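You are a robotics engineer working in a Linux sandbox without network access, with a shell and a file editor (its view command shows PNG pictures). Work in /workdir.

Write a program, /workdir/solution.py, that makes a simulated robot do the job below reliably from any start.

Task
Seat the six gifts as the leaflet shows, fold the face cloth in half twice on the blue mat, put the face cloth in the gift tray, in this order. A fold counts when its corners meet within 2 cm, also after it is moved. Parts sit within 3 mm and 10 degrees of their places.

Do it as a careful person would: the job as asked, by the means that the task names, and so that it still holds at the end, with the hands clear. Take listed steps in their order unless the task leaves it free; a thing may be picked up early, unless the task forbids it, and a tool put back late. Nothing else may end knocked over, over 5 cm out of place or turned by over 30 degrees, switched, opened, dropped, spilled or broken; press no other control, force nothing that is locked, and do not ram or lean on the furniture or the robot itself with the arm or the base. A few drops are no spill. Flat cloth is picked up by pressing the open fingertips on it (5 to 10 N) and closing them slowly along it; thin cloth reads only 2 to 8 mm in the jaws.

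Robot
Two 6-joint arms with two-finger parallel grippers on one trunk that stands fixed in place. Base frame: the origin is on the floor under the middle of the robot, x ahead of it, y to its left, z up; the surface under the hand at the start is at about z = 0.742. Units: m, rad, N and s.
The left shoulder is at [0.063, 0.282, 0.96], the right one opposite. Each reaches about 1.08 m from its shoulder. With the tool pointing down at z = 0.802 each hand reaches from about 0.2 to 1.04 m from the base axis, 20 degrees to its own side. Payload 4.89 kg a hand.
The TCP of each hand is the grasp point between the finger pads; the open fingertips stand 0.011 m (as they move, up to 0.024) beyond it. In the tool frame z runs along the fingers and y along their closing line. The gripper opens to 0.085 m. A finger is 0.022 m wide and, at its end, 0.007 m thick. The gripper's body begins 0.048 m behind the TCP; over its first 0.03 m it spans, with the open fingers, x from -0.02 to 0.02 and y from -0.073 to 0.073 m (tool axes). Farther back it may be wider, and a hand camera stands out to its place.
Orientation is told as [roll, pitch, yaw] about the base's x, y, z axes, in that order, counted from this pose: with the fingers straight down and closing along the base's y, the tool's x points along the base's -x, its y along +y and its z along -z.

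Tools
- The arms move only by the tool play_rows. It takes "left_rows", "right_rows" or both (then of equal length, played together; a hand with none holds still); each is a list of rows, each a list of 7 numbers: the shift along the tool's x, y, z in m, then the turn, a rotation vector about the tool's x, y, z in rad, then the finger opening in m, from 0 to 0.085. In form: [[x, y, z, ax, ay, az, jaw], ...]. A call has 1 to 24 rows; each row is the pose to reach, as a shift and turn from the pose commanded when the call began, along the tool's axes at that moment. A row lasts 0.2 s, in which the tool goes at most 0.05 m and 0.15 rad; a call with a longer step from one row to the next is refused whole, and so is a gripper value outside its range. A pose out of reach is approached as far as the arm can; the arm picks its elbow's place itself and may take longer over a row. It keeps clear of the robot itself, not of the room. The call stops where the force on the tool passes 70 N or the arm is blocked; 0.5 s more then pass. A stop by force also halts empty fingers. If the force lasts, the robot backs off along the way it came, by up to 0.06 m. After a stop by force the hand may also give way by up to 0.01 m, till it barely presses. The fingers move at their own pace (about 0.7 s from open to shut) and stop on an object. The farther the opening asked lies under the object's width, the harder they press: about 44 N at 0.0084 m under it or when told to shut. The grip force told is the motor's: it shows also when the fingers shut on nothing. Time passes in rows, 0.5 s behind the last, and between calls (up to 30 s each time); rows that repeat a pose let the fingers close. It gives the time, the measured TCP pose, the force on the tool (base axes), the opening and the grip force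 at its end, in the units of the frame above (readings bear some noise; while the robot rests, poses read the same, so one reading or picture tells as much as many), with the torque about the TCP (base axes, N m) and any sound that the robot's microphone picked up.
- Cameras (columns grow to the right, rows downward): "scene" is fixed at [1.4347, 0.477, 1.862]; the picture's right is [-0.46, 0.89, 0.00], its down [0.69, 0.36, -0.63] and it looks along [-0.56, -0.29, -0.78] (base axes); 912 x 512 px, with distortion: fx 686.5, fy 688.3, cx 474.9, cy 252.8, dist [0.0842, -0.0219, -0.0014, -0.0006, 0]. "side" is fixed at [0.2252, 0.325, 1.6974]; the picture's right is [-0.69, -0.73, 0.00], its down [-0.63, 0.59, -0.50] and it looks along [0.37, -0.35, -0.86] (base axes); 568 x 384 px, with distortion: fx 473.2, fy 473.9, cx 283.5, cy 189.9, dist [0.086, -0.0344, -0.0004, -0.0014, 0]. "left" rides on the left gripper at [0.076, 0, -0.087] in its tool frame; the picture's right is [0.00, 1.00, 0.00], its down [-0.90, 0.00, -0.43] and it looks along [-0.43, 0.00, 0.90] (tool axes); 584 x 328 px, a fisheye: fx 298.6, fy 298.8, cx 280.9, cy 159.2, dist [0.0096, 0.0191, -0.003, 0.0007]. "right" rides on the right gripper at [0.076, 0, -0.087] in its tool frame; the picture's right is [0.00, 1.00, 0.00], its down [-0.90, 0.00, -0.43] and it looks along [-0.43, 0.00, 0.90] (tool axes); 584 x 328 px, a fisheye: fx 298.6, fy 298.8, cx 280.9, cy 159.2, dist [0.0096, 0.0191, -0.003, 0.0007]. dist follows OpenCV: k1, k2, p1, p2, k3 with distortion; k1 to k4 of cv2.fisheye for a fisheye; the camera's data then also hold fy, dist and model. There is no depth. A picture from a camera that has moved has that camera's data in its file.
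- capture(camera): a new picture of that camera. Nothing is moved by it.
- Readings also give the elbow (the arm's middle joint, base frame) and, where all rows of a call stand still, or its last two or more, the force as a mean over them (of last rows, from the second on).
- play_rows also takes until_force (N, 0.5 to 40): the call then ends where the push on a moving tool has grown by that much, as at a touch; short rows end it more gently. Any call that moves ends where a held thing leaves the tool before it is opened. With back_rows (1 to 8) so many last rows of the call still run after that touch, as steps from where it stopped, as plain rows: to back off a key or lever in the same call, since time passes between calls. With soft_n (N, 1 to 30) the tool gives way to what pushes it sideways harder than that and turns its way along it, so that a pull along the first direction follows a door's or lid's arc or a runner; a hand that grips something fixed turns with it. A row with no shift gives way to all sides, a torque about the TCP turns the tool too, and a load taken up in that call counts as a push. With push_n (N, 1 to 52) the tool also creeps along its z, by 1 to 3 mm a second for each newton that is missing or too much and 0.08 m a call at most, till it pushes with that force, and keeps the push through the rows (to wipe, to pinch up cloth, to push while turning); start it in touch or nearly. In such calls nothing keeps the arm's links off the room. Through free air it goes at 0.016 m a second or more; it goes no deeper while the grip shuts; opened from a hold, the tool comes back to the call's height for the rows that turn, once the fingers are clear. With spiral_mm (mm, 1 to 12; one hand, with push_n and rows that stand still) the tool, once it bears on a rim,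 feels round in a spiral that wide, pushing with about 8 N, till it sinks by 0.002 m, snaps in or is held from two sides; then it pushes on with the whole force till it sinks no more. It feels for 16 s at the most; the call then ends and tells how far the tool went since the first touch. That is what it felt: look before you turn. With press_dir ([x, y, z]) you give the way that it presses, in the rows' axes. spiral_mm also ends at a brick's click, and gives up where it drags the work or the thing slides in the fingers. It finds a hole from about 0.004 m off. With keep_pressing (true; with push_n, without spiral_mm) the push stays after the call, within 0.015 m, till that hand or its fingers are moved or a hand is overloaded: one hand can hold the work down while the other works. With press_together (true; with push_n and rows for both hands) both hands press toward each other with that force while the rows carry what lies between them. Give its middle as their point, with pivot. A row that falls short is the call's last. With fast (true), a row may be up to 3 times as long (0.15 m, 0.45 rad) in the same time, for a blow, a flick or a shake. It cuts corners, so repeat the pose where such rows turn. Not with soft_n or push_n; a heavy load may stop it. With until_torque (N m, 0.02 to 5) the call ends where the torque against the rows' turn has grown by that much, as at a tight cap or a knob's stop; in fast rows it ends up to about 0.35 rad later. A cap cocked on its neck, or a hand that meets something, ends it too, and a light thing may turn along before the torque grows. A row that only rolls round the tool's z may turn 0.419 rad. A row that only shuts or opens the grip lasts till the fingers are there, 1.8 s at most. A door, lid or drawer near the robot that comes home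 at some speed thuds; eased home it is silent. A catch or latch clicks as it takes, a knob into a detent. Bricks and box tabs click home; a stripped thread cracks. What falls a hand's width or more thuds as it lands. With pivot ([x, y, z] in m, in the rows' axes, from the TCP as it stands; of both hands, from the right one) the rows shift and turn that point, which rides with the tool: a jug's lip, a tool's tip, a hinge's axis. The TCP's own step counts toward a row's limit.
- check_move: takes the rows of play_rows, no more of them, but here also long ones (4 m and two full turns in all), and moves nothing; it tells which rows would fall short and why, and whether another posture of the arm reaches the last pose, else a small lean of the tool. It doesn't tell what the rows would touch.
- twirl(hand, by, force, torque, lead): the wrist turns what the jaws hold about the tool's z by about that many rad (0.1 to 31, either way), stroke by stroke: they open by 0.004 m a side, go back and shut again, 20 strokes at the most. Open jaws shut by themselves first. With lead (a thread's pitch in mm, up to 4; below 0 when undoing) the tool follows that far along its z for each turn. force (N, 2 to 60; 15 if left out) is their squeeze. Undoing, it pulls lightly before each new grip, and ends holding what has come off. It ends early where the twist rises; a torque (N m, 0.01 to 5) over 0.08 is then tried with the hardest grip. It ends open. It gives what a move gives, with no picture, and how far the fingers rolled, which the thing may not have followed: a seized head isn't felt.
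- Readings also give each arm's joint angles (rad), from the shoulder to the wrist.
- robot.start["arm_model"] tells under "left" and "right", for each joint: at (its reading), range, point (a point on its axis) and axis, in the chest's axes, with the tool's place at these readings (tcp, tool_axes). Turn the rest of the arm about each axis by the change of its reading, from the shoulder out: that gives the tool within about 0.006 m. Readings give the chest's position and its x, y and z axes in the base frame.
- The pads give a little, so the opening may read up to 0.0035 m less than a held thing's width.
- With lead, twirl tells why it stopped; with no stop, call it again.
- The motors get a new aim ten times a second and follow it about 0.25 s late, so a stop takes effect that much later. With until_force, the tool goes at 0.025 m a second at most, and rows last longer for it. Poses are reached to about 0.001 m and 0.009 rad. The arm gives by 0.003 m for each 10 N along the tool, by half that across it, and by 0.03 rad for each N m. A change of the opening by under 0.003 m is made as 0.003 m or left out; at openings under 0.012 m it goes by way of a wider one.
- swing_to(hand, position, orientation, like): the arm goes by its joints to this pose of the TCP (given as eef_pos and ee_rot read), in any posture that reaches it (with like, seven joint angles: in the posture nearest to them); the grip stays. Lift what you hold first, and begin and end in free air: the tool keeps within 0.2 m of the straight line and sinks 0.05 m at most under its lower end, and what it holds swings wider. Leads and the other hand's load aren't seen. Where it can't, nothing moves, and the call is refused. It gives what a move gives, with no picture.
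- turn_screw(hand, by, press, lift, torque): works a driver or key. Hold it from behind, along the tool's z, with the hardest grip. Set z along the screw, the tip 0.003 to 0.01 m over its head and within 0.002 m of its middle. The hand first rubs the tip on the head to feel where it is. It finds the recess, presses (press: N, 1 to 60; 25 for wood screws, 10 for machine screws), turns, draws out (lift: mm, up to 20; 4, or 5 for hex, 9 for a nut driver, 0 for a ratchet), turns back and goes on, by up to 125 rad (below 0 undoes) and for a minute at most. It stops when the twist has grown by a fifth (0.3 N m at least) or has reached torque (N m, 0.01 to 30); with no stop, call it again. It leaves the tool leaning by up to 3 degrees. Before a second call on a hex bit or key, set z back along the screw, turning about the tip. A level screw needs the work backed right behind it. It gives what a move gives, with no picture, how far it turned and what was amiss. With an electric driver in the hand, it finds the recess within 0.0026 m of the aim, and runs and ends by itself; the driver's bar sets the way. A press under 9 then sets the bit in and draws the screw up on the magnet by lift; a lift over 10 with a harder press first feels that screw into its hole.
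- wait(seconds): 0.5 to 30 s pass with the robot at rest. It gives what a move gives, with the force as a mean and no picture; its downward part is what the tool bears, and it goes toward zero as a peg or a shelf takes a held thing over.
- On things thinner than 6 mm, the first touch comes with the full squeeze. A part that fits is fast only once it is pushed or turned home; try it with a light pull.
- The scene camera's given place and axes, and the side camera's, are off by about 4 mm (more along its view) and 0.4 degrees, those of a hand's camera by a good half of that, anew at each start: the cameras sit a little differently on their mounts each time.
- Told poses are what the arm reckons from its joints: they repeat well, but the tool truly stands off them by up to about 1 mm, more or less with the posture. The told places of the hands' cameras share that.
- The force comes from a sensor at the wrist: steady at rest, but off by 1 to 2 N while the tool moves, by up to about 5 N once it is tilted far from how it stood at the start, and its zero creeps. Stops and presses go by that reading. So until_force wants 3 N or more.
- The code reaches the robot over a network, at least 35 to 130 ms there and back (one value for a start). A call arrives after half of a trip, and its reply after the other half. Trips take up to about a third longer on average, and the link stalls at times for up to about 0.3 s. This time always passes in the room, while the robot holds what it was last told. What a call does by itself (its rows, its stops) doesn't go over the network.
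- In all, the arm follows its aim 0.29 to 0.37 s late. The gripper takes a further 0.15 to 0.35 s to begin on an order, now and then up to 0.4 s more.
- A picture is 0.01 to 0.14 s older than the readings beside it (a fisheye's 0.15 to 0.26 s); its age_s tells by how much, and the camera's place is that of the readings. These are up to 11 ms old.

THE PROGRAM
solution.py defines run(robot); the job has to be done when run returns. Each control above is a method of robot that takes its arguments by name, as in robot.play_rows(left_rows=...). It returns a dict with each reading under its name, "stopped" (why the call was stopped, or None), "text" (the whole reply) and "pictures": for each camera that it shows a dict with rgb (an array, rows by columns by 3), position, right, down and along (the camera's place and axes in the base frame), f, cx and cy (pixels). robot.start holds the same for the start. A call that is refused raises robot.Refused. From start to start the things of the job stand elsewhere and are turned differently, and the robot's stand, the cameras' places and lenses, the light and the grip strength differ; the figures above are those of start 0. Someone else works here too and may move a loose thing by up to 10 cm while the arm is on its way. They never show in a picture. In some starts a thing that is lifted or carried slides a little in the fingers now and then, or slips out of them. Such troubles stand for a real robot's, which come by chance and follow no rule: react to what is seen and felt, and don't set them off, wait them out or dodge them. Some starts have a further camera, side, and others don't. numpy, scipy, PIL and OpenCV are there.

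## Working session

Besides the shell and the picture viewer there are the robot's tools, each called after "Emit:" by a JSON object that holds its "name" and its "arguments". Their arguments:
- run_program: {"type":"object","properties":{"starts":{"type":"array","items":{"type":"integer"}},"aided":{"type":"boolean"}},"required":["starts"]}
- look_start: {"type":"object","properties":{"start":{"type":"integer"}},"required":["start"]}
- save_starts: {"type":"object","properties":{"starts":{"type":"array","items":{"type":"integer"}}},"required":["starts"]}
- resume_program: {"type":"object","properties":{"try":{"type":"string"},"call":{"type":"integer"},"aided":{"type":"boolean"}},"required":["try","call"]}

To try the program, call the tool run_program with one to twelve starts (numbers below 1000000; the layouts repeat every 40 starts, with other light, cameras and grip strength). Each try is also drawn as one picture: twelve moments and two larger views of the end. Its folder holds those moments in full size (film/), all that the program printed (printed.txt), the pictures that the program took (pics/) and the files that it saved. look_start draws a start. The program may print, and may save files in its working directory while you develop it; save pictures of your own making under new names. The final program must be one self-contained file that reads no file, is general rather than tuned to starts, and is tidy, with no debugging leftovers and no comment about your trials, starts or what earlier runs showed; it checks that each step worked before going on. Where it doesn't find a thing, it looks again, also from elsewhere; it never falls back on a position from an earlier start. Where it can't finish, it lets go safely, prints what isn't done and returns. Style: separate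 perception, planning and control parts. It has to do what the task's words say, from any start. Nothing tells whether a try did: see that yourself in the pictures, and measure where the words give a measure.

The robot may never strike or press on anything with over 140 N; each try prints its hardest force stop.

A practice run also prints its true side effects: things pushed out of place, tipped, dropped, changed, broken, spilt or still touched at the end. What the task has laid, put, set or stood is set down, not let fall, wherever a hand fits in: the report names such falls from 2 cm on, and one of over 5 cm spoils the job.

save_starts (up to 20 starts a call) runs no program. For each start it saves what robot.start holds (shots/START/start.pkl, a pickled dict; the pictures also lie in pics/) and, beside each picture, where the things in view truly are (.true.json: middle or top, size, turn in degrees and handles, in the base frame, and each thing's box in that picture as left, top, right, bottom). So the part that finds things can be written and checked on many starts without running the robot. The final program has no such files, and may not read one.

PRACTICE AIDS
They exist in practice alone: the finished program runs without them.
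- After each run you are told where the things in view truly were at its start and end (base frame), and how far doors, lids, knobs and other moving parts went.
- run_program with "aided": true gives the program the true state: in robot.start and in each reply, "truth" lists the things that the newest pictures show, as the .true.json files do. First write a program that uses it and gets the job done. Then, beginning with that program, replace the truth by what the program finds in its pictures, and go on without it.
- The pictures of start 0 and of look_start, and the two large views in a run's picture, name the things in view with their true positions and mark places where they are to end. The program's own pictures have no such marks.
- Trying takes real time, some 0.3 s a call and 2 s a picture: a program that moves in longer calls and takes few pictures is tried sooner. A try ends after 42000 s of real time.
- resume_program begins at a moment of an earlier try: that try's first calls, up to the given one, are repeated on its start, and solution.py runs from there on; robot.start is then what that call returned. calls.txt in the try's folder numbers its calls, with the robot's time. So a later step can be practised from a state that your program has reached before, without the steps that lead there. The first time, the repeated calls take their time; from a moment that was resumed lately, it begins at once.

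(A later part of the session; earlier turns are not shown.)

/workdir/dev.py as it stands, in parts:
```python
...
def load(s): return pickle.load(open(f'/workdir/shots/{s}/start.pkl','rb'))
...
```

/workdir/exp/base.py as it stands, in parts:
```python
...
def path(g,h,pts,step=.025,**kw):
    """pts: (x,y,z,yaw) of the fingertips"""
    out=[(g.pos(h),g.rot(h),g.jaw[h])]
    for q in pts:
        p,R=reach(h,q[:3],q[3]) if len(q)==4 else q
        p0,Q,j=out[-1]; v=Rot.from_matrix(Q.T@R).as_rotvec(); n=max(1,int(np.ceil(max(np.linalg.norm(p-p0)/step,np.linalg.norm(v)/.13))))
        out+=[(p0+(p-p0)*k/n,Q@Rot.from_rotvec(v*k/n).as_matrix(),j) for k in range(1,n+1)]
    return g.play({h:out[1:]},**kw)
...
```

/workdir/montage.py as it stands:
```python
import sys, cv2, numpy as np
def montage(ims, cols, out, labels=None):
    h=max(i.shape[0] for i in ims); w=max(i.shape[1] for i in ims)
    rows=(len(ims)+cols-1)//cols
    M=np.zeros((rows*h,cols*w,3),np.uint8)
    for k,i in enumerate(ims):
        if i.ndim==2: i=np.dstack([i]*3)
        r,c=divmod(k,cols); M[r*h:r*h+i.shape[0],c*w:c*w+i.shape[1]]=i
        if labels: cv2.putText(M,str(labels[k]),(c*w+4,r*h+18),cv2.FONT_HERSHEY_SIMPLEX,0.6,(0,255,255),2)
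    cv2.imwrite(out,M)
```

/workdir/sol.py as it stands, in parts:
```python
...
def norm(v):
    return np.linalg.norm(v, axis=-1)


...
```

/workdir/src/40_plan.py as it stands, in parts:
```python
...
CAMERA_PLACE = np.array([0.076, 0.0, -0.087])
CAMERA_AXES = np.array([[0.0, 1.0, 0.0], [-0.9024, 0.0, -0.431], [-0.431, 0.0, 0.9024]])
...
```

```bash
cd /workdir && cat src/60_control.py src/90_run.py; cat exp/dbg.py; cat build.py ed.py
```

```text
# ======================================================================================
# Control
# ======================================================================================

ALL_YAWS = np.radians(np.arange(-180, 180, 30))


class Setback(Exception):
    """A move did not go as planned; the step has to look again and start over."""


class Arms:
    """Moves the two hands and keeps their latest readings."""

    def __init__(self, robot, bench):
        self.robot, self.bench, self.readings = robot, bench, robot.start
        self.openings = {hand: min(OPEN, max(0.0, self.width(hand))) for hand in HANDS}

    def width(self, hand):
        return self.readings[hand + "_width"]

    def holds(self, hand):
        return self.readings[hand + "_grip_force"] > 3 and self.width(hand) > 0.002

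    def force(self, hand):
        return np.array(self.readings[hand + "_ft_force"])

    def pose(self, hand):
        roll, pitch, yaw = self.readings[hand + "_ee_rot"]
        return Pose(np.array(self.readings[hand + "_eef_pos"]), tool_axes(yaw, pitch, roll),
                    self.openings[hand])

    def poses(self):
        return {hand: self.pose(hand) for hand in HANDS}

    def play(self, paths, **options):
        """Play one pose a row for each hand; tells whether a touch that was asked for ended it."""
        for first in range(0, len(next(iter(paths.values()))), 24):
            rows = {}
            for hand, path in paths.items():
                now = self.pose(hand)
                rows[hand + "_rows"] = [np.concatenate([
                    (pose.position - now.position) @ now.axes,
                    Rotation.from_matrix(now.axes.T @ pose.axes).as_rotvec(),
                    [np.clip(pose.opening, 0, OPEN)]]).tolist() for pose in path[first:first + 24]]
            try:
                self.readings = self.robot.play_rows(**rows, **options)
            except self.robot.Refused as refusal:
                raise Setback(f"a move was refused: {refusal}") from refusal
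            self.openings.update({hand: rows[hand + "_rows"][-1][6] for hand in paths})
            stopped = self.readings["stopped"]
            if stopped and "until_force" in options and "as was asked" in stopped:
                return True
            if stopped:
                raise Setback(stopped)
        return False

    def follow(self, ways, step=0.04, turn=0.13, **options):
        """Lead the hands together along straight lines through their poses."""
        paths = {hand: [self.pose(hand)] for hand in ways}
        for goals in zip(*ways.values()):
            count, excess = 1, np.inf
            while excess > 1:
                share = np.linspace(0, 1, count + 1)
                legs = [sweep(hand, paths[hand][-1], goal, share) for hand, goal in zip(ways, goals)]
                excess = max(max(norm(a.position - b.position) / step, turn_between(a, b) / turn)
                             for leg in legs for a, b in zip(leg, leg[1:]))
                count = max(count + 1, int(count * excess))
            for hand, leg in zip(ways, legs):
                paths[hand] += leg[1:]
        return self.play({hand: path[1:] + path[-1:] for hand, path in paths.items()}, **options)

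    def move(self, hand, *way, **options):
        return self.follow({hand: way}, **options)

    def grip(self, hand, opening):
        self.move(hand, self.pose(hand)._replace(opening=opening))

    def rise(self, hand, z):
        """Lift the fingertips to at least a height, drawing the arm in if it is at full stretch."""
        now = self.pose(hand)
        if tips(now)[2] < z - 0.005:
            goal = shifted(now, UP * (z - tips(now)[2]))
            lacking = max(0.0, 0.01 - posture(hand, goal).slack)
            self.move(hand, shifted(goal, lacking * unit(ARM_BASE[hand] - goal.position)))

    def travel(self, hand, goal):
        """Go to a pose through free air, sending the other arm to rest if it is in the way."""
        other = HANDS[hand == "left"]
        self.rise(hand, min(TABLE + 0.09, tips(goal)[2]))
        for may_send in (True, False):
            beside = posture(other, self.pose(other))
            way = self.bench.route(hand, self.pose(hand), goal, beside)
            if way and arm_gap(posture(hand, goal), beside) > 0.01:
                break
            if not may_send or norm(goal.position - rest_pose(hand).position) < 0.01:
                raise Setback(f"the {hand} arm has no free way")
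            self.rest(other)
        self.move(hand, *way)
        now = self.pose(hand)
        if norm(now.position - goal.position) > 0.012 or turn_between(now, goal) > 0.08:
            raise Setback(f"the {hand} hand fell short")

    def let_go(self):
        """Set down whatever the hands hold, open them and lift them clear."""
        for hand in HANDS:
            for step in (self._lower, self._open, lambda h: self.rise(h, TABLE + 0.11)):
                try:
                    step(hand)
                except Setback:
                    continue

    def _lower(self, hand):
        if self.holds(hand):
            now = self.pose(hand)
            self.move(hand, shifted(now, UP * min(0.0, TABLE + 0.012 - tips(now)[2])),
                      step=0.005, until_force=5)

    def _open(self, hand):
        self.grip(hand, np.clip(self.width(hand) + 0.007, 0.03, OPEN))

    def rest(self, hand):
        if norm(self.pose(hand).position - rest_pose(hand).position) > 0.02:
            self.travel(hand, rest_pose(hand))


class Eyes:
    """Takes pictures, moving a hand where that is needed, and keeps the bench up to date."""

    def __init__(self, robot, arms, bench):
        self.robot, self.arms, self.bench = robot, arms, bench
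        self.fixed = [name for name in robot.start["pictures"] if name not in HANDS] or ["scene"]
        self.balances, self.mounts = {}, {}

    def view(self, camera, picture=None):
        if picture is None:
            time.sleep(0.3)  # pictures lag, so the arm has to have been still for a moment
            picture = self.robot.capture(camera=camera)["pictures"][camera]
        view = View(picture, self.balances.get(camera), self.mounts.get(camera),
                    self.arms.width(camera) if camera in HANDS else None)
        self.balances[camera] = view.balance
        return view

    def look_at(self, target, distance, hands=HANDS, yaws=ALL_YAWS):
        plan = plan_look(self.bench, hands, target, distance, yaws, self.arms.poses())
        if plan is None:
            return None
        self.arms.travel(*plan)
        return self.view(plan[0])

    def look_around(self):
        """Views of the mat from one place after another."""
        for camera in self.fixed:
            yield self.view(camera)
        for spot in ((0, 0), (-0.22, 0), (0.22, 0), (-0.1, 0.15), (-0.1, -0.15)):
            view = self.look_at(at_height(to_world(self.bench.mat, spot), TABLE), 0.42)
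            if view:
                yield view

    def survey(self):
        """Find the mat, the leaflet and the tray; gives the views that were used."""
        bench = self.bench
        views = [self.view(*item) for item in self.robot.start["pictures"].items()]
        bench.mat = find_mat(views) if views else None
        if bench.mat is None:
            for hand in HANDS:
                self.arms.rise(hand, rest_pose(hand).position[2])
                views.append(self.view(hand))
                self.arms.rest(hand)
            views += [self.view(camera) for camera in self.fixed]
            bench.mat = find_mat(views)
        if bench.mat is None:
            raise Unfinished("the blue mat was not found")
        for hand in HANDS:
            self.arms.rise(hand, TABLE + LEAFLET_HEIGHT + 0.04)
        overview = self.look_at(at_height(bench.mat, TABLE), 0.46)
        views += [overview] if overview else []
        bench.leaflet_sides = (leaflet_side(views, bench.mat),)
        self.find_tray(views)
        return views

    def find_tray(self, views=(), may_move=True):
        found = [find_tray(view, self.bench.mat) for view in views]
        further = (find_tray(view, self.bench.mat) for view in (self.look_around() if may_move else ()))
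        for score, pose in itertools.chain(sorted(found, key=lambda f: -f[0]), further):
            if score > 0.4:
                self.bench.tray = pose
                return
        raise Unfinished("the gift tray was not found")

    def track_tray(self, view):
        """Update the tray from a close view; tells whether it could be measured exactly."""
        pose = measure_tray(view, self.bench.tray)
        if pose is None:
            pose = measure_tray(view, find_tray(view, self.bench.mat)[1])
        if pose is not None:
            self.bench.tray = pose
        return pose is not None

    def calibrate(self, hand):
        """Find how a hand's camera sits on its mount, from views of the insert from all sides."""
        views = []
        for turn, distance in ((0.0, 0.3), (-1.7, 0.2), (1.7, 0.2)):
            target = at_height(to_world(self.bench.tray, box(*INSERT).mean(0)), INSERT_TOP)
            yaws = heading(target - ARM_BASE[hand]) + turn + np.array([-0.3, 0.0, 0.3])
            view = self.look_at(target, distance, [hand], yaws)
            before = self.bench.tray
            if view and not self.track_tray(view):
                self.find_tray()
                raise Setback("the tray is not where it was")
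            if views and norm(before[:2] - self.bench.tray[:2]) > 0.016:
                raise Setback("the tray has moved")
            views += [view] if view else []
        self.mounts[hand] = np.zeros(6)
        if len(views) > 1:
            shots = [shot for view in views for shot in tray_shots(view, self.bench.tray)]
            self.bench.tray, self.mounts[hand], _ = fit_edges(
                shots, self.bench.tray, (0.014, 0.006, 0.002), fit_mount=True)

    def find_gift(self, gift, views=()):
        chart = Chart(self.bench.mat, MAT + (0.16, 0.04), 0.002)
        found = [spot_gift(view, gift, chart, self.bench.tray) for view in views]
        further = (spot_gift(view, gift, chart, self.bench.tray) for view in self.look_around())
        while not found or max(f[0] for f in found) < (0.55 if gift.period else 0.72):
            sighting = next(further, None)
            if sighting is None:
                break
            found.append(sighting)
        score, spot = max(found, key=lambda f: f[0])
        if score < 0.3:
            raise Unfinished(f"the {gift.name} was not found")
        self.bench.loose[gift] = spot

    def gift_near(self, view, gift, point, span=0.24):
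        """The exact spot of a gift that lies near a point in a close view, or None."""
        score, spot = spot_gift(view, gift, Chart((*point[:2], 0.0), (span, span), 0.0015),
                                self.bench.tray)
        return measure_gift(view, gift, spot) if score > 0.45 else None

    def is_seated(self, view, gift):
        pocket = self.bench.pocket(gift)
        chart = Chart(pocket.pose, (0.13, 0.13), 0.001)
        score, pose = find_gift(view, gift, chart, POCKET_FLOOR,
                                norm(chart.points - pocket.pose[:2]) < 0.015)
        spot = measure_gift(view, gift, Spot(pose, POCKET_FLOOR)) if score > 0.3 else None
        if spot is None:
            return False
        twist = abs(wrap(spot.pose[2] - pocket.pose[2], gift.period)) if gift.period else 0.0
        return norm(spot.pose[:2] - pocket.pose[:2]) < 0.0027 and twist < np.radians(8)


class GiftPacker:
    """Seats the gifts in the insert, one after the other."""

    def __init__(self, arms, eyes, bench):
        self.arms, self.eyes, self.bench = arms, eyes, bench

    def seat(self, gift):
        for _ in range(8):
            try:
                if gift not in self.bench.loose:
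                    self.eyes.find_gift(gift)
                plan, stage = self.approach(gift)
                if self.set_down(gift, plan, stage, self.pick_up(gift, plan)):
                    self.bench.seated.add(gift)
                    return
            except Setback:
                self.arms.let_go()
        raise Unfinished(f"the {gift.name} is not seated")

    def plan(self, gift):
        spot, now, favoured = self.bench.loose[gift], self.arms.poses(), self.eyes.mounts
        plan = plan_transfer(self.bench, gift, spot, self.bench.pocket(gift), now, favoured)
        if plan:
            return plan, None
        stage = plan_staging(self.bench, gift, spot, now, favoured)
        if stage is None:
            del self.bench.loose[gift]
            raise Setback(f"no hand can take the {gift.name}")
        return plan_transfer(self.bench, gift, spot, stage, now, favoured), stage

    def approach(self, gift):
        """Hover over a gift until a close view shows it right under the hand."""
        for _ in range(4):
            plan, stage = self.plan(gift)
            if plan.hand not in self.eyes.mounts:
                self.eyes.calibrate(plan.hand)
            expected = self.bench.loose.pop(gift)
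            grasp = gift_grasp(gift, expected, plan.yaw, plan.pitch)
            self.arms.travel(plan.hand, shifted(grasp, UP * HOVER)._replace(
                opening=min(OPEN, grasp.opening + plan.spread)))
            spot = self.eyes.gift_near(self.eyes.view(plan.hand), gift, expected.pose)
            if spot is None:
                raise Setback(f"the {gift.name} is not where it was")
            twist = wrap(spot.pose[2] - expected.pose[2], gift.period) if gift.period else 0.0
            spot.pose[2] = expected.pose[2] + twist
            self.bench.loose[gift] = spot
            if norm(spot.pose[:2] - expected.pose[:2]) < 0.008 and abs(twist) < 0.12:
                return plan, stage
        raise Setback(f"the {gift.name} could not be measured")

    def pick_up(self, gift, plan):
        """Grip a gift; gives how far its foot hangs below the TCP."""
        arms, hand, spot = self.arms, plan.hand, self.bench.loose.pop(gift)
        grasp = gift_grasp(gift, spot, plan.yaw, plan.pitch)
        spread = grasp._replace(opening=arms.openings[hand])
        arms.move(hand, shifted(spread, UP * 0.028))
        if arms.move(hand, spread, step=0.005, until_force=8):
            raise Setback("a finger met something")
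        arms.grip(hand, grasp.opening - 0.0055)
        if not arms.holds(hand) or arms.width(hand) > grasp.opening + 0.003:
            raise Setback(f"the {gift.name} is not in the fingers")
        return arms.pose(hand).position[2] - spot.foot

    def set_down(self, gift, plan, stage, hang):
        """Take the held gift to its pocket, or to the stage; tells whether it is now seated."""
        arms, hand = self.arms, plan.hand

        def end_pose():
            goal = stage or self.bench.pocket(gift)
            end = gift_grasp(gift, goal, plan.yaw + plan.turn, plan.pitch)
            return Pose(at_height(end.position, goal.foot + hang), end.axes, arms.openings[hand])

        for _ in range(4):
            aim = end_pose()
            if self.bench.margin(hand, aim) < -0.005:
                raise Setback("the pocket is out of this hand's reach")
            arms.move(hand, *carry_way(self.bench, gift, hand, arms.pose(hand), aim, hang))
            if stage:
                break
            if not self.eyes.track_tray(self.eyes.view(hand)):
                self.eyes.find_tray([self.eyes.view(camera) for camera in self.eyes.fixed], False)
            elif norm(end_pose().position - aim.position) < 0.008:
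                break
        else:
            raise Setback("the pocket could not be measured")
        end = end_pose()
        above = shifted(end, UP * (arms.pose(hand).position[2] - end.position[2]))
        arms.move(hand, above, shifted(end, UP * 0.016), step=0.012)
        arms.move(hand, shifted(end, -UP * 0.004), step=0.002, until_force=5)
        arms.grip(hand, arms.width(hand) + 0.007)
        arms.move(hand, shifted(arms.pose(hand), UP * HOVER))
        if stage:
            self.bench.loose[gift] = stage
            return False
        arms.grip(hand, OPEN)
        view = self.eyes.view(hand)
        self.eyes.track_tray(view)
        if self.eyes.is_seated(view, gift):
            return True
        spot = self.eyes.gift_near(view, gift, end.position)
        if spot:
            self.bench.loose[gift] = spot
        return False


def run(robot):
    bench = Bench()
    arms = Arms(robot, bench)
    eyes = Eyes(robot, arms, bench)
    try:
        views = eyes.survey()
        chart = Chart(bench.mat, MAT, 0.01)
        pink = ndimage.binary_opening(chart.draw(views[0], ["pink"], TABLE + 0.015)["pink"] > 0.5, iterations=2)
        bench.cloth = chart.points[pink]
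        for gift in GIFTS:
            eyes.find_gift(gift, views)
        packer = GiftPacker(arms, eyes, bench)
        for gift in GIFTS:
            packer.seat(gift)
    except (Unfinished, Setback) as trouble:
        arms.let_go()
        print("Not done:", trouble)
import pickle,functools,traceback
np.set_printoptions(precision=4,suppress=True,linewidth=250)
LOG=open('log.txt','w'); TR={}; ST={'n':0,'t':0}
def log(*a): print(f"[{ST['n']} t{ST['t']:.0f}]",*a,file=LOG,flush=True)
class Spy:
    def __init__(s,r): s.r=r; s.start=r.start; s.Refused=r.Refused; s.note(r.start)
    def note(s,r):
        ST['t']=r.get('time',ST['t'])
        for n in {t['name'] for t in r.get('truth') or []}: TR[n]=[t for t in r['truth'] if t['name']==n]
    def __getattr__(s,n):
        def f(**k):
            r=getattr(s.r,n)(**k); ST['n']+=1; s.note(r)
            if r.get('stopped') and 'as was asked' not in r['stopped']: log('STOP',r['stopped'])
            if 'sound' in r.get('text','').lower(): log('SOUND',[l for l in r['text'].split('\n') if 'sound' in l.lower()])
            if n=='capture':
                with open('caps.pkl','ab') as o: pickle.dump(dict(n=ST['n'],t=ST['t'],cam=k['camera'],truth=r.get('truth'),width=ST['arms'].readings.get(k['camera']+'_width'),mount=ST['eyes'].mounts.get(k['camera']),mat=ST['eyes'].bench.mat,tray=ST['eyes'].bench.tray,who=[f.name for f in traceback.extract_stack()[-8:-1] if f.name!='g']),o)
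            return r
        return f
def after(cls,name,fn=None):
    o=getattr(cls,name) if cls else globals()[name]
    def g(*a,**k):
        try: r=o(*a,**k)
        except (Setback,Unfinished) as e:
            log(name,'!!',e); raise
        if fn: fn(r,*a,**k)
        return r
    setattr(cls,name,g) if cls else globals().__setitem__(name,g)
def terr(gift,pose):
    T=TR.get('guest soap' if 'soap' in gift.name else gift.name)
    if not T: return 'no truth'
    t=min(T,key=lambda t:norm(t['centre'][:2]-pose[:2])); return f"err {((pose[:2]-t['centre'][:2])*1000).round(1)} {wrap(np.degrees(pose[2])-t['yaw'],np.degrees(gift.period)) if gift.period else 0:.0f}deg foot {t['foot_top_z'][0]} tilt {t['tilt']}"
after(Arms,'__init__',lambda r,s,*a: ST.update(arms=s)); after(Eyes,'__init__',lambda r,s,*a: ST.update(eyes=s))
after(Eyes,'calibrate',lambda r,s,h: log('mount',h,(s.mounts[h]*1000).round(1),'tray',s.bench.tray,[t['centre'] for t in TR.get('gift tray',[]) if 'centre' in t]))
after(GiftPacker,'approach',lambda r,s,g: log(g.name,r[0].hand,np.round(r[0][1:],3),r[1] or '',terr(g,s.bench.loose[g].pose)))
after(GiftPacker,'pick_up'); after(Eyes,'find_gift')
after(GiftPacker,'set_down',lambda r,s,g,*a: log('   seated',r,'touch %.1f'%((ST['z']-a[2]-POCKET_FLOOR)*1000),terr(g,s.bench.pocket(g).pose)))
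after(Arms,'play',lambda r,s,p,**k: 'until_force' in k and ST.update(z=s.pose(list(p)[0]).position[2]))
after(Eyes,'track_tray',lambda r,s,v: r or log('tray lost'))
_run=run
def run(robot):
    t=time.time()
    try: _run(Spy(robot))
    finally: log('real',round(time.time()-t))
import glob,sys
s=''.join(open(f).read() for f in sorted(glob.glob('/workdir/src/*.py')))
open('/workdir/sol.py','w').write(s)
if len(sys.argv)>1:
    open('/workdir/solution.py','w').write(s+''.join('\n'+open(f).read() for f in sys.argv[1:] if f!='final'))
import glob
def _f(a):
    F=[f for f in sorted(glob.glob('/workdir/src/*.py')) if a in open(f).read()]; assert len(F)==1 and open(F[0]).read().count(a)==1,(a,F); return F[0]
def sub(a,b,new):
    p=_f(a); s=open(p).read(); i=s.index(a); j=s.index(b,i+1) if b else len(s); open(p,'w').write(s[:i]+new+s[j:])
def rep(a,b):
    p=_f(a); s=open(p).read(); open(p,'w').write(s.replace(a,b))
```

```bash
cd /workdir; cat dev.py pv.py; ls runs | tail -30
```

```text
import json,pickle,numpy as np,cv2
from montage import montage
np.set_printoptions(precision=4,suppress=True,linewidth=200)
def load(s): return pickle.load(open(f'/workdir/shots/{s}/start.pkl','rb'))
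def truth(s):
    out=[]
    for c in ['scene','side','left','right']:
        try: T=json.load(open(f'/workdir/shots/{s}/pics/000_{c}.true.json'))['things']
        except FileNotFoundError: continue
        for t in T:
            if not any(o['name']==t['name'] and o.get('centre')==t.get('centre') and o.get('top')==t.get('top') for o in out): out.append(t)
    return out
def get(T,n): return [t for t in T if t['name']==n]
def project(p,P):
    P=np.asarray(P,float); d=P-np.asarray(p['position'])
    x=d@np.asarray(p['right']); y=d@np.asarray(p['down']); z=d@np.asarray(p['along'])
    k=p['dist']
    if p['model']=='fisheye':
        r=np.hypot(x,y); th=np.arctan2(r,z); t2=th*th
        s=th*(1+t2*(k[0]+t2*(k[1]+t2*(k[2]+t2*k[3]))))/np.maximum(r,1e-9)
        a,b=x*s,y*s
    else:
        z=np.maximum(z,1e-3); a,b=x/z,y/z; r2=np.minimum(a*a+b*b,2.0); g=1+r2*(k[0]+r2*(k[1]+r2*k[4]))
        a,b=a*g+2*k[2]*a*b+k[3]*(r2+2*a*a), b*g+k[2]*(r2+2*b*b)+2*k[3]*a*b
    return np.stack([p['f']*a+p['cx'],p['fy']*b+p['cy']],-1)
def rect(p,o,ex,ey,w,h,res):
    u,v=np.meshgrid((np.arange(int(w/res))+.5)*res-w/2,(np.arange(int(h/res))+.5)*res-h/2)
    P=np.asarray(o)+u[...,None]*np.asarray(ex)+v[...,None]*np.asarray(ey)
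    q=project(p,P).astype(np.float32)
    return cv2.remap(np.ascontiguousarray(p['rgb'][:,:,::-1]),q[...,0],q[...,1],cv2.INTER_CUBIC)
def loadpic(path):
    p=json.load(open(path[:-4]+'.json')); p['rgb']=cv2.imread(path)[:,:,::-1].copy()
    for k in ['position','right','down','along','dist']: p[k]=np.array(p[k],float)
    return p
import sys,glob,cv2,os
from montage import montage
d=sorted(glob.glob('runs/*'))[-1] if sys.argv[1]=='-' else glob.glob('runs/'+sys.argv[1]+'*')[0]
f=[x for x in sorted(glob.glob(d+'/pics/*.png')) if '/000_' not in x]
if len(sys.argv)>2: f=eval('f['+sys.argv[2]+']')
from dev import loadpic,project
def rd(x):
    im=cv2.imread(x)
    if 'scene' in x and 'C' in os.environ:
        u,v=project(loadpic(x),eval(os.environ['C'],{'i':f.index(x)})).astype(int); im=im[max(v-80,0):v+80,max(u-142,0):u+142]
    return im
ims=[rd(x) for x in f]
W=int(os.environ.get('W',584))
ims=[cv2.resize(i,(W,int(W*328/584)),interpolation=cv2.INTER_AREA) for i in ims]
montage(ims,1760//W,'v/m0.png',[os.path.basename(x)[:-4] for x in f]); print(d,len(f))
007_start23
008_start23
009_start23
010_start23
011_start23
012_start23
013_start23
014_start23
015_start23
016_start23
017_start23
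018_start23
020_start13
020_start16
020_start17
020_start25
020_start5
020_start8
021_start41
021_start42
021_start45
021_start48
021_start50
021_start53
021_start56
021_start58
021_start63
021_start65
021_start70
021_start71
```

```bash
cd /workdir && ls runs/021_start42 runs/021_start42/pics | head -50; cat runs/021_start42/log.txt | uniq | cut -c1-200 | head -20; python - <<'E'
import pickle
f=open('/workdir/runs/021_start42/caps.pkl','rb')
for i in range(12):
    c=pickle.load(f); print(c['n'],c['cam'],c['who'][-3:],c['width'])
print([ (t['name'],{k:v for k,v in t.items() if k!='name'}) for t in c['truth']][:3])
E
```

```text
runs/021_start42:
calls.txt
caps.pkl
film
film.png
log.txt
pics
printed.txt
solution.py

runs/021_start42/pics:
000_left.json
000_left.png
000_right.json
000_right.png
000_scene.json
000_scene.png
000_side.json
000_side.png
002_right.json
002_right.png
005_right.json
005_right.png
007_right.json
007_right.png
010_right.json
010_right.png
012_right.json
012_right.png
019_right.json
019_right.png
020_scene.json
020_scene.png
021_side.json
021_side.png
023_right.json
023_right.png
024_scene.json
024_scene.png
025_side.json
025_side.png
027_right.json
027_right.png
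028_scene.json
028_scene.png
029_side.json
029_side.png
031_right.json
031_right.png
032_scene.json
[8 t43] mount right [-0.1  0.9 -2.  -1.3  2.7  0.4] tray [ 0.4454 -0.1882  2.8719] [[0.445, -0.188, 0.759]]
[10 t48] face cream jar right [0.    0.    3.142 0.02 ]  err [-0.6  0.2] 0deg foot 0.742 tilt 0
[15 t57] tray lost
[19 t61] tray lost
[23 t65] tray lost
[27 t68] tray lost
[29 t68] set_down !! the pocket could not be measured
[38 t80] face cream jar right [0.    0.    3.142 0.02 ]  err [-3.7 -1. ] 0deg foot 0.766 tilt 0
[43 t88] tray lost
[47 t92] tray lost
[51 t96] tray lost
[55 t100] tray lost
[57 t100] set_down !! the pocket could not be measured
[67 t114] face cream jar right [ 5.76   0.    -2.618  0.02 ]  err [-4.3  3. ] 0deg foot 0.761 tilt 25
[72 t122] tray lost
[76 t126] tray lost
[80 t130] tray lost
[84 t134] tray lost
[86 t134] set_down !! the pocket could not be measured
[96 t148] face cream jar right [ 5.76   0.    -2.618  0.02 ]  err [-1.4  0.5] 0deg foot 0.767 tilt 20
2 right ['survey', 'look_at', 'view'] 0.0852
4 right ['calibrate', 'look_at', 'view'] 0.0852
6 right ['calibrate', 'look_at', 'view'] 0.0852
8 right ['calibrate', 'look_at', 'view'] 0.0852
10 right ['seat', 'approach', 'view'] 0.0684
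15 right ['seat', 'set_down', 'view'] 0.0472
16 scene ['seat', 'set_down', 'view'] None
17 side ['seat', 'set_down', 'view'] None
19 right ['seat', 'set_down', 'view'] 0.0472
20 scene ['seat', 'set_down', 'view'] None
21 side ['seat', 'set_down', 'view'] None
23 right ['seat', 'set_down', 'view'] 0.0472
[('gift tray', {'centre': [0.445, -0.188, 0.759], 'size': [0.21, 0.29, 0.035], 'yaw': 165.0, 'tilt': 0, 'foot_top_z': [0.742, 0.777]}), ('face cream jar', {'centre': [0.544, -0.128, 0.806], 'size': [0.048, 0.048, 0.036], 'yaw': -59.0, 'tilt': 3, 'foot_top_z': [0.786, 0.826]}), ('serum bottle', {'centre': [0.625, -0.269, 0.754], 'size': [0.028, 0.075, 0.024], 'yaw': -98.0, 'tilt': 0, 'foot_top_z': [0.742, 0.766]})]
```

```bash
cd /workdir && python pv.py 021_start42 0:9
```

```text
runs/021_start42 9
```

View /workdir/v/m0.png

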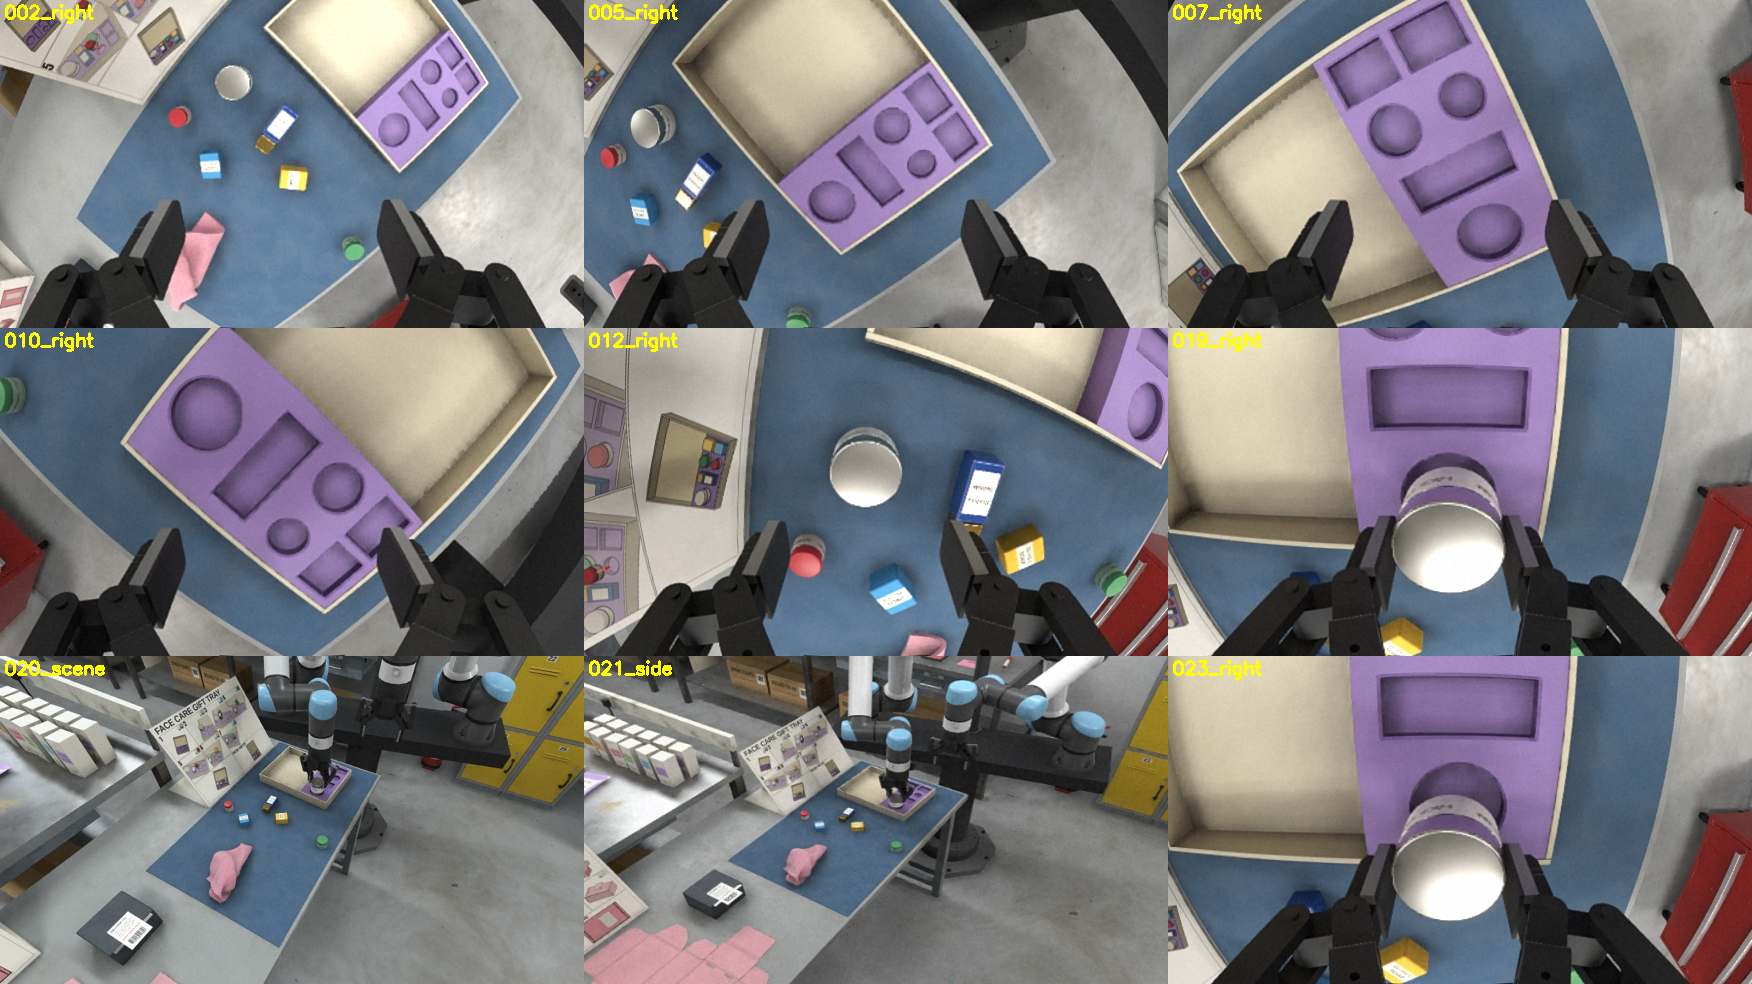

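```bash
cd /workdir && for s in 50 58; do echo == $s; cat runs/021_start$s/log.txt | grep -v "tray lost" | cut -c1-170 | head -34; done; sed -n 1,22p runs/021_start50/calls.txt | cut -c1-200
```

```text
== 50
[9 t44] mount right [-1.5  1.6  5.3  0.7  0.8  0.4] tray [ 0.4595 -0.223   2.9719] [[0.46, -0.222, 0.759]]
[11 t48] face cream jar right [1.047 0.2   3.665 0.02 ]  err [-1.3 -0.3] 0deg foot 0.742 tilt 0
[22 t65]    seated False touch 23.4 err [-11.9  29.6] 0deg foot 0.776 tilt 2
[24 t67] face cream jar right [1.571 0.    3.142 0.02 ]  err [-1.   1.8] 0deg foot 0.776 tilt 2
[35 t84]    seated True touch 2.9 err [-0.2 -0.4] 0deg foot 0.766 tilt 0
[37 t86] serum bottle right [4.712 0.    0.    0.02 ]  err [-0.3 -0.7] -0deg foot 0.742 tilt 0
[41 t95] STOP stopped in row 5 (right hand): the held thing left the tool; the commanded pose is now the measured one
[41 t95] play !! stopped in row 5 (right hand): the held thing left the tool; the commanded pose is now the measured one
[41 t95] set_down !! stopped in row 5 (right hand): the held thing left the tool; the commanded pose is now the measured one
[47 t102] serum bottle right [4.712 0.    0.    0.02 ]  err [-0.1 -0.8] -0deg foot 0.742 tilt 0
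[58 t122]    seated True touch 3.8 err [ 0.  -0.4] 0deg foot 0.766 tilt 0
[61 t128] eye cream pot right [1.571 0.    3.142 0.02 ]  err [-0.3 -1.1] 0deg foot 0.742 tilt 0
[64 t133] pick_up !! the eye cream pot is not in the fingers
[72 t141] eye cream pot right [1.571 0.    3.142 0.02 ]  err [-0.2 -1.1] 0deg foot 0.742 tilt 0
[83 t160]    seated True touch -0.1 err [-0.6 -1.1] 0deg foot 0.766 tilt 0
[85 t163] lip balm pot right [1.571 0.    3.142 0.02 ]  err [-0.6 -0.2] 0deg foot 0.742 tilt 0
[96 t182]    seated True touch 0.0 err [ 0.1 -1.1] 0deg foot 0.766 tilt 0
[101 t193] honey soap right [ 3.142 -0.2   -3.142  0.02 ]  err [4.9 5.9] 0deg foot 0.742 tilt 0
[114 t220]    seated True touch 11.8 err [ 2.1 -0.4] 0deg foot 0.766 tilt 22
[119 t233] sea salt soap right [1.571 0.    0.    0.02 ]  err [-0.3 -0.2] -0deg foot 0.742 tilt 0
[130 t252]    seated True touch -0.0 err [ 0.5 -0.6] -1deg foot 0.766 tilt 0
[130 t252] real 377
== 58
[9 t42] mount right [ 1.2  0.8  2.5 -3.1  3.  -0.3] tray [ 0.5688 -0.2131  3.7019] [[0.568, -0.213, 0.759]]
[13 t48] face cream jar right [0.524 0.    2.618 0.02 ]  err [-0.5 -0.1] 0deg foot 0.742 tilt 0
[16 t53] pick_up !! the face cream jar is not in the fingers
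[24 t60] face cream jar right [0.524 0.    2.618 0.02 ]  err [-0.2 -0. ] 0deg foot 0.742 tilt 0
[28 t67] STOP stopped in row 6 (right hand): the held thing left the tool; the commanded pose is now the measured one
[28 t67] play !! stopped in row 6 (right hand): the held thing left the tool; the commanded pose is now the measured one
[28 t67] set_down !! stopped in row 6 (right hand): the held thing left the tool; the commanded pose is now the measured one
[35 t72] face cream jar right [0.524 0.    2.618 0.02 ]  err [-0.1 -0.3] 0deg foot 0.742 tilt 0
[56 t102] set_down !! the pocket could not be measured
[66 t116] face cream jar right [ 0.524  0.    -0.524  0.02 ]  err [0.7 1.1] 0deg foot 0.762 tilt 20
[77 t131]    seated True touch 15.7 err [5.6 2.2] 0deg foot 0.776 tilt 0
[79 t134] serum bottle right [4.712 0.    0.    0.02 ]  err [0.3 1. ] -1deg foot 0.742 tilt 0
[91 t155]    seated False touch 9.8 err [-0.5  0. ] 0deg foot 0.776 tilt 0
[93 t158] serum bottle right [4.712 0.    0.    0.01 ]  err [ 0.4 -2.1] 0deg foot 0.776 tilt 0
[104 t173]    seated True touch 5.8 err [-0.2 -1.4] -0deg foot 0.776 tilt 0
[106 t177] eye cream pot right [ 5.76  -0.2   -1.047  0.02 ]  err [-0.4 -0.1] 0deg foot 0.742 tilt 0
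[120 t203]    seated False touch 22.8 err [ 6.3 12.2] 0deg foot 0.768 tilt 79
[124 t206] approach !! the eye cream pot is not where it was
[130 t211] approach !! the eye cream pot is not where it was
[136 t215] approach !! the eye cream pot is not where it was
[142 t221] approach !! the eye cream pot is not where it was
[148 t226] approach !! the eye cream pot is not where it was
[154 t231] approach !! the eye cream pot is not where it was
[159 t236] approach !! the eye cream pot is not where it was
[164 t242] real 407
1 1.6 s play_rows
2 4.4 s play_rows
3 4.8 s capture
4 34.5 s play_rows
5 34.9 s capture
6 38.7 s play_rows
7 39.1 s capture
8 44.5 s play_rows
9 44.9 s capture
10 48.1 s play_rows
11 48.5 s capture
12 49.9 s play_rows
13 52.0 s play_rows
14 54.3 s play_rows
15 57.4 s play_rows
16 57.8 s capture
17 58.8 s play_rows
18 60.1 s play_rows
19 61.6 s play_rows
20 63.2 s play_rows
21 64.7 s play_rows
22 65.1 s capture
```

```bash
cd /workdir && cat > t/caps.py <<'E'
import sys,glob,pickle,os
sys.path.insert(0,'/workdir')
from dev import loadpic,montage
import numpy as np
def caps(d):
    out=[]; f=open(d+'/caps.pkl','rb')
    while True:
        try: out.append(pickle.load(f))
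        except EOFError: break
    F=[x for x in sorted(glob.glob(d+'/pics/*.png'),key=lambda x:int(os.path.basename(x).split('_')[0])) if '/000_' not in x]
    return out,F
if __name__=='__main__':
    C,F=caps(sys.argv[1]); print(len(C),len(F))
    for c,f in list(zip(C,F))[int(sys.argv[2]):int(sys.argv[3])]:
        print(c['n'],os.path.basename(f),c['who'][-2],c['tray'],[(t['centre'],t['yaw']) for t in c['truth'] if t['name']=='gift tray' and 'centre' in t])
E
python t/caps.py runs/021_start58 4 40
```

```text
60 60
11 013_right.png approach [ 0.5688 -0.2131  3.7019] [([0.568, -0.213, 0.759], -148.0)]
13 016_right.png approach [ 0.5688 -0.2131  3.7019] [([0.568, -0.213, 0.759], -148.0)]
20 024_scene.png look_around [ 0.5688 -0.2131  3.7019] [([0.568, -0.213, 0.759], -148.0)]
22 026_right.png approach [ 0.5688 -0.2131  3.7019] [([0.568, -0.213, 0.759], -148.0)]
24 028_right.png approach [ 0.5688 -0.2131  3.7019] [([0.568, -0.213, 0.759], -148.0)]
32 038_scene.png look_around [ 0.5688 -0.2131  3.7019] [([0.568, -0.213, 0.759], -148.0)]
33 039_side.png look_around [ 0.5688 -0.2131  3.7019] [([0.568, -0.213, 0.759], -148.0)]
35 041_right.png approach [ 0.5688 -0.2131  3.7019] [([0.568, -0.213, 0.759], -148.0)]
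40 047_right.png set_down [ 0.5688 -0.2131  3.7019] [([0.568, -0.213, 0.759], -148.0)]
41 048_scene.png set_down [ 0.5688 -0.2131  3.7019] [([0.568, -0.213, 0.759], -148.0)]
42 049_side.png set_down [ 0.5688 -0.2131  3.7019] [([0.568, -0.213, 0.759], -148.0)]
45 053_right.png set_down [ 0.4705 -0.0621  0.56  ] [([0.568, -0.213, 0.759], -148.0)]
46 054_scene.png set_down [ 0.4705 -0.0621  0.56  ] [([0.568, -0.213, 0.759], -148.0)]
47 055_side.png set_down [ 0.4705 -0.0621  0.56  ] [([0.568, -0.213, 0.759], -148.0)]
50 059_right.png set_down [ 0.5623 -0.2248  3.7   ] [([0.568, -0.213, 0.759], -148.0)]
51 060_scene.png set_down [ 0.5623 -0.2248  3.7   ] [([0.568, -0.213, 0.759], -148.0)]
52 061_side.png set_down [ 0.5623 -0.2248  3.7   ] [([0.568, -0.213, 0.759], -148.0)]
54 063_right.png set_down [ 0.5648 -0.2231  3.72  ] [([0.568, -0.213, 0.759], -148.0)]
55 064_scene.png set_down [ 0.5648 -0.2231  3.72  ] [([0.568, -0.213, 0.759], -148.0)]
56 065_side.png set_down [ 0.5648 -0.2231  3.72  ] [([0.568, -0.213, 0.759], -148.0)]
61 071_scene.png look_around [ 0.4722 -0.0645  0.56  ] [([0.568, -0.213, 0.759], -148.0)]
62 072_side.png look_around [ 0.4722 -0.0645  0.56  ] [([0.568, -0.213, 0.759], -148.0)]
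64 074_right.png look_at [ 0.4722 -0.0645  0.56  ] [([0.568, -0.213, 0.759], -148.0)]
66 076_right.png approach [ 0.4722 -0.0645  0.56  ] [([0.568, -0.213, 0.759], -148.0)]
71 083_right.png set_down [ 0.4722 -0.0645  0.56  ] [([0.568, -0.212, 0.759], -148.0)]
77 090_right.png set_down [ 0.475  -0.0623  0.5585] [([0.568, -0.212, 0.759], -148.0)]
79 092_right.png approach [ 0.4749 -0.0628  0.5583] [([0.568, -0.212, 0.759], -148.0)]
85 100_right.png set_down [ 0.4749 -0.0628  0.5583] [([0.568, -0.212, 0.759], -148.0)]
91 107_right.png set_down [ 0.4768 -0.0662  0.5612] [([0.568, -0.212, 0.759], -148.0)]
93 109_right.png approach [ 0.4756 -0.0648  0.5599] [([0.568, -0.212, 0.759], -148.0)]
98 115_right.png set_down [ 0.4756 -0.0648  0.5599] [([0.568, -0.212, 0.759], -148.0)]
104 122_right.png set_down [ 0.4765 -0.0656  0.5603] [([0.568, -0.212, 0.759], -148.0)]
106 124_right.png approach [ 0.4761 -0.0651  0.5568] [([0.568, -0.212, 0.759], -148.0)]
111 130_right.png set_down [ 0.4761 -0.0651  0.5568] [([0.568, -0.212, 0.759], -148.0)]
114 134_right.png set_down [ 0.5691 -0.2131  3.7022] [([0.568, -0.212, 0.759], -148.0)]
120 140_right.png set_down [ 0.5688 -0.2129  3.7018] [([0.568, -0.212, 0.759], -148.0)]
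```

```bash
cd /workdir && cat > t/inhand.py <<'E'
import sys,glob
sys.path.insert(0,'/workdir'); sys.path.insert(0,'/workdir/t')
from caps import *; from sol import *
for d in sorted(glob.glob('runs/%s*'%sys.argv[1])):
    C,F=caps(d); out=[]
    for c,f in zip(C,F):
        if c['who'][-2]=='set_down' and c['width'] and c['width']<0.06:
            import json; p=json.load(open(f[:-4]+'.json'))
            A=np.array([p[k] for k in ('right','down','along')]); tool=A.T@CAMERA_AXES; tcp=np.array(p['position'])-tool@CAMERA_PLACE
            T=[t for t in c['truth'] if 'centre' in t and norm(t['centre']-tcp)<0.045 and t['name']!='gift tray']
            if T:
                t=min(T,key=lambda t:norm(t['centre']-tcp)); s=f"{t['name'][:3]}{((t['centre']-tcp)@tool*1000).round().astype(int)}t{t['tilt']}"
                if not out or out[-1]!=s: out.append(s)
    print(d[5:],' '.join(out[:9]))
E
python t/inhand.py 021
```

```text
021_start41 fac[ 0  0 22]t0
021_start42 fac[ 0  0 26]t3 fac[ 0  1 26]t3 fac[ 0  0 26]t3 fac[-4  0 27]t0 fac[-4  0 28]t0 fac[-5  0 28]t0 fac[-5  0 21]t25 fac[-4  0 20]t25 fac[-4  0 21]t25
021_start45 fac[-2  0 21]t1 ser[-1  1 24]t0 eye[-3  0 22]t1 lip[-2  0 23]t1 gue[-1  1 24]t0 gue[-2  0 24]t0
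021_start48 fac[ 0  1 21]t0 fac[-1  1 21]t0 fac[ 0  0 21]t0 fac[-1  0 21]t0 fac[-3  1 27]t0 fac[-3  0 27]t0 fac[-3  0 28]t0 fac[-3  1 27]t0 fac[-3  1 27]t1
021_start50 fac[-1  0 24]t0 fac[ 2  0 17]t2 ser[ 0  0 30]t0 eye[-1 -1 22]t0 lip[ 0  0 24]t0 gue[-8 -1 27]t0 gue[ 0  0 24]t1
021_start53 fac[ 0  1 22]t0 ser[-1  1 24]t1 eye[-1  1 20]t1 lip[ 0  1 22]t0 gue[ 0  1 24]t1 gue[-1  1 24]t1
021_start56 fac[-1  0 24]t0 ser[-1  0 26]t1 eye[ 0  0 22]t0 lip[-1  0 25]t0 gue[-2  0 24]t0 gue[ 0  0 25]t1
021_start58 fac[-1  0 22]t1 fac[-1  0 23]t0 fac[ 0  0 22]t0 fac[-1  0 22]t0 fac[ 1  0 21]t21 ser[ 1  1 25]t0 ser[ 2  0 21]t0 eye[ 0  0 25]t1 eye[-1  0 24]t0
021_start63 fac[-2  1 21]t0 fac[-1  1 21]t0 fac[-2  1 21]t0 fac[-1  1 21]t0 fac[ 0  0 21]t20 fac[ 1  0 21]t19 fac[ 1  1 21]t20 fac[ 1  1 20]t20 fac[ 0  1 19]t27
021_start65 
021_start70 fac[ 0  1 21]t0 ser[ 0  1 24]t0 eye[ 0  0 21]t1 lip[ 0  0 22]t0 gue[ 0  1 23]t0 gue[-1  0 24]t0
021_start71 fac[-1  0 21]t1 fac[-1  0 21]t0 fac[-1  1 21]t0 fac[-2 -1 22]t15 fac[-2  0 22]t15 fac[-2 -1 22]t15 fac[-5  0 27]t0 fac[-5  0 28]t0 fac[-5  0 27]t0
```

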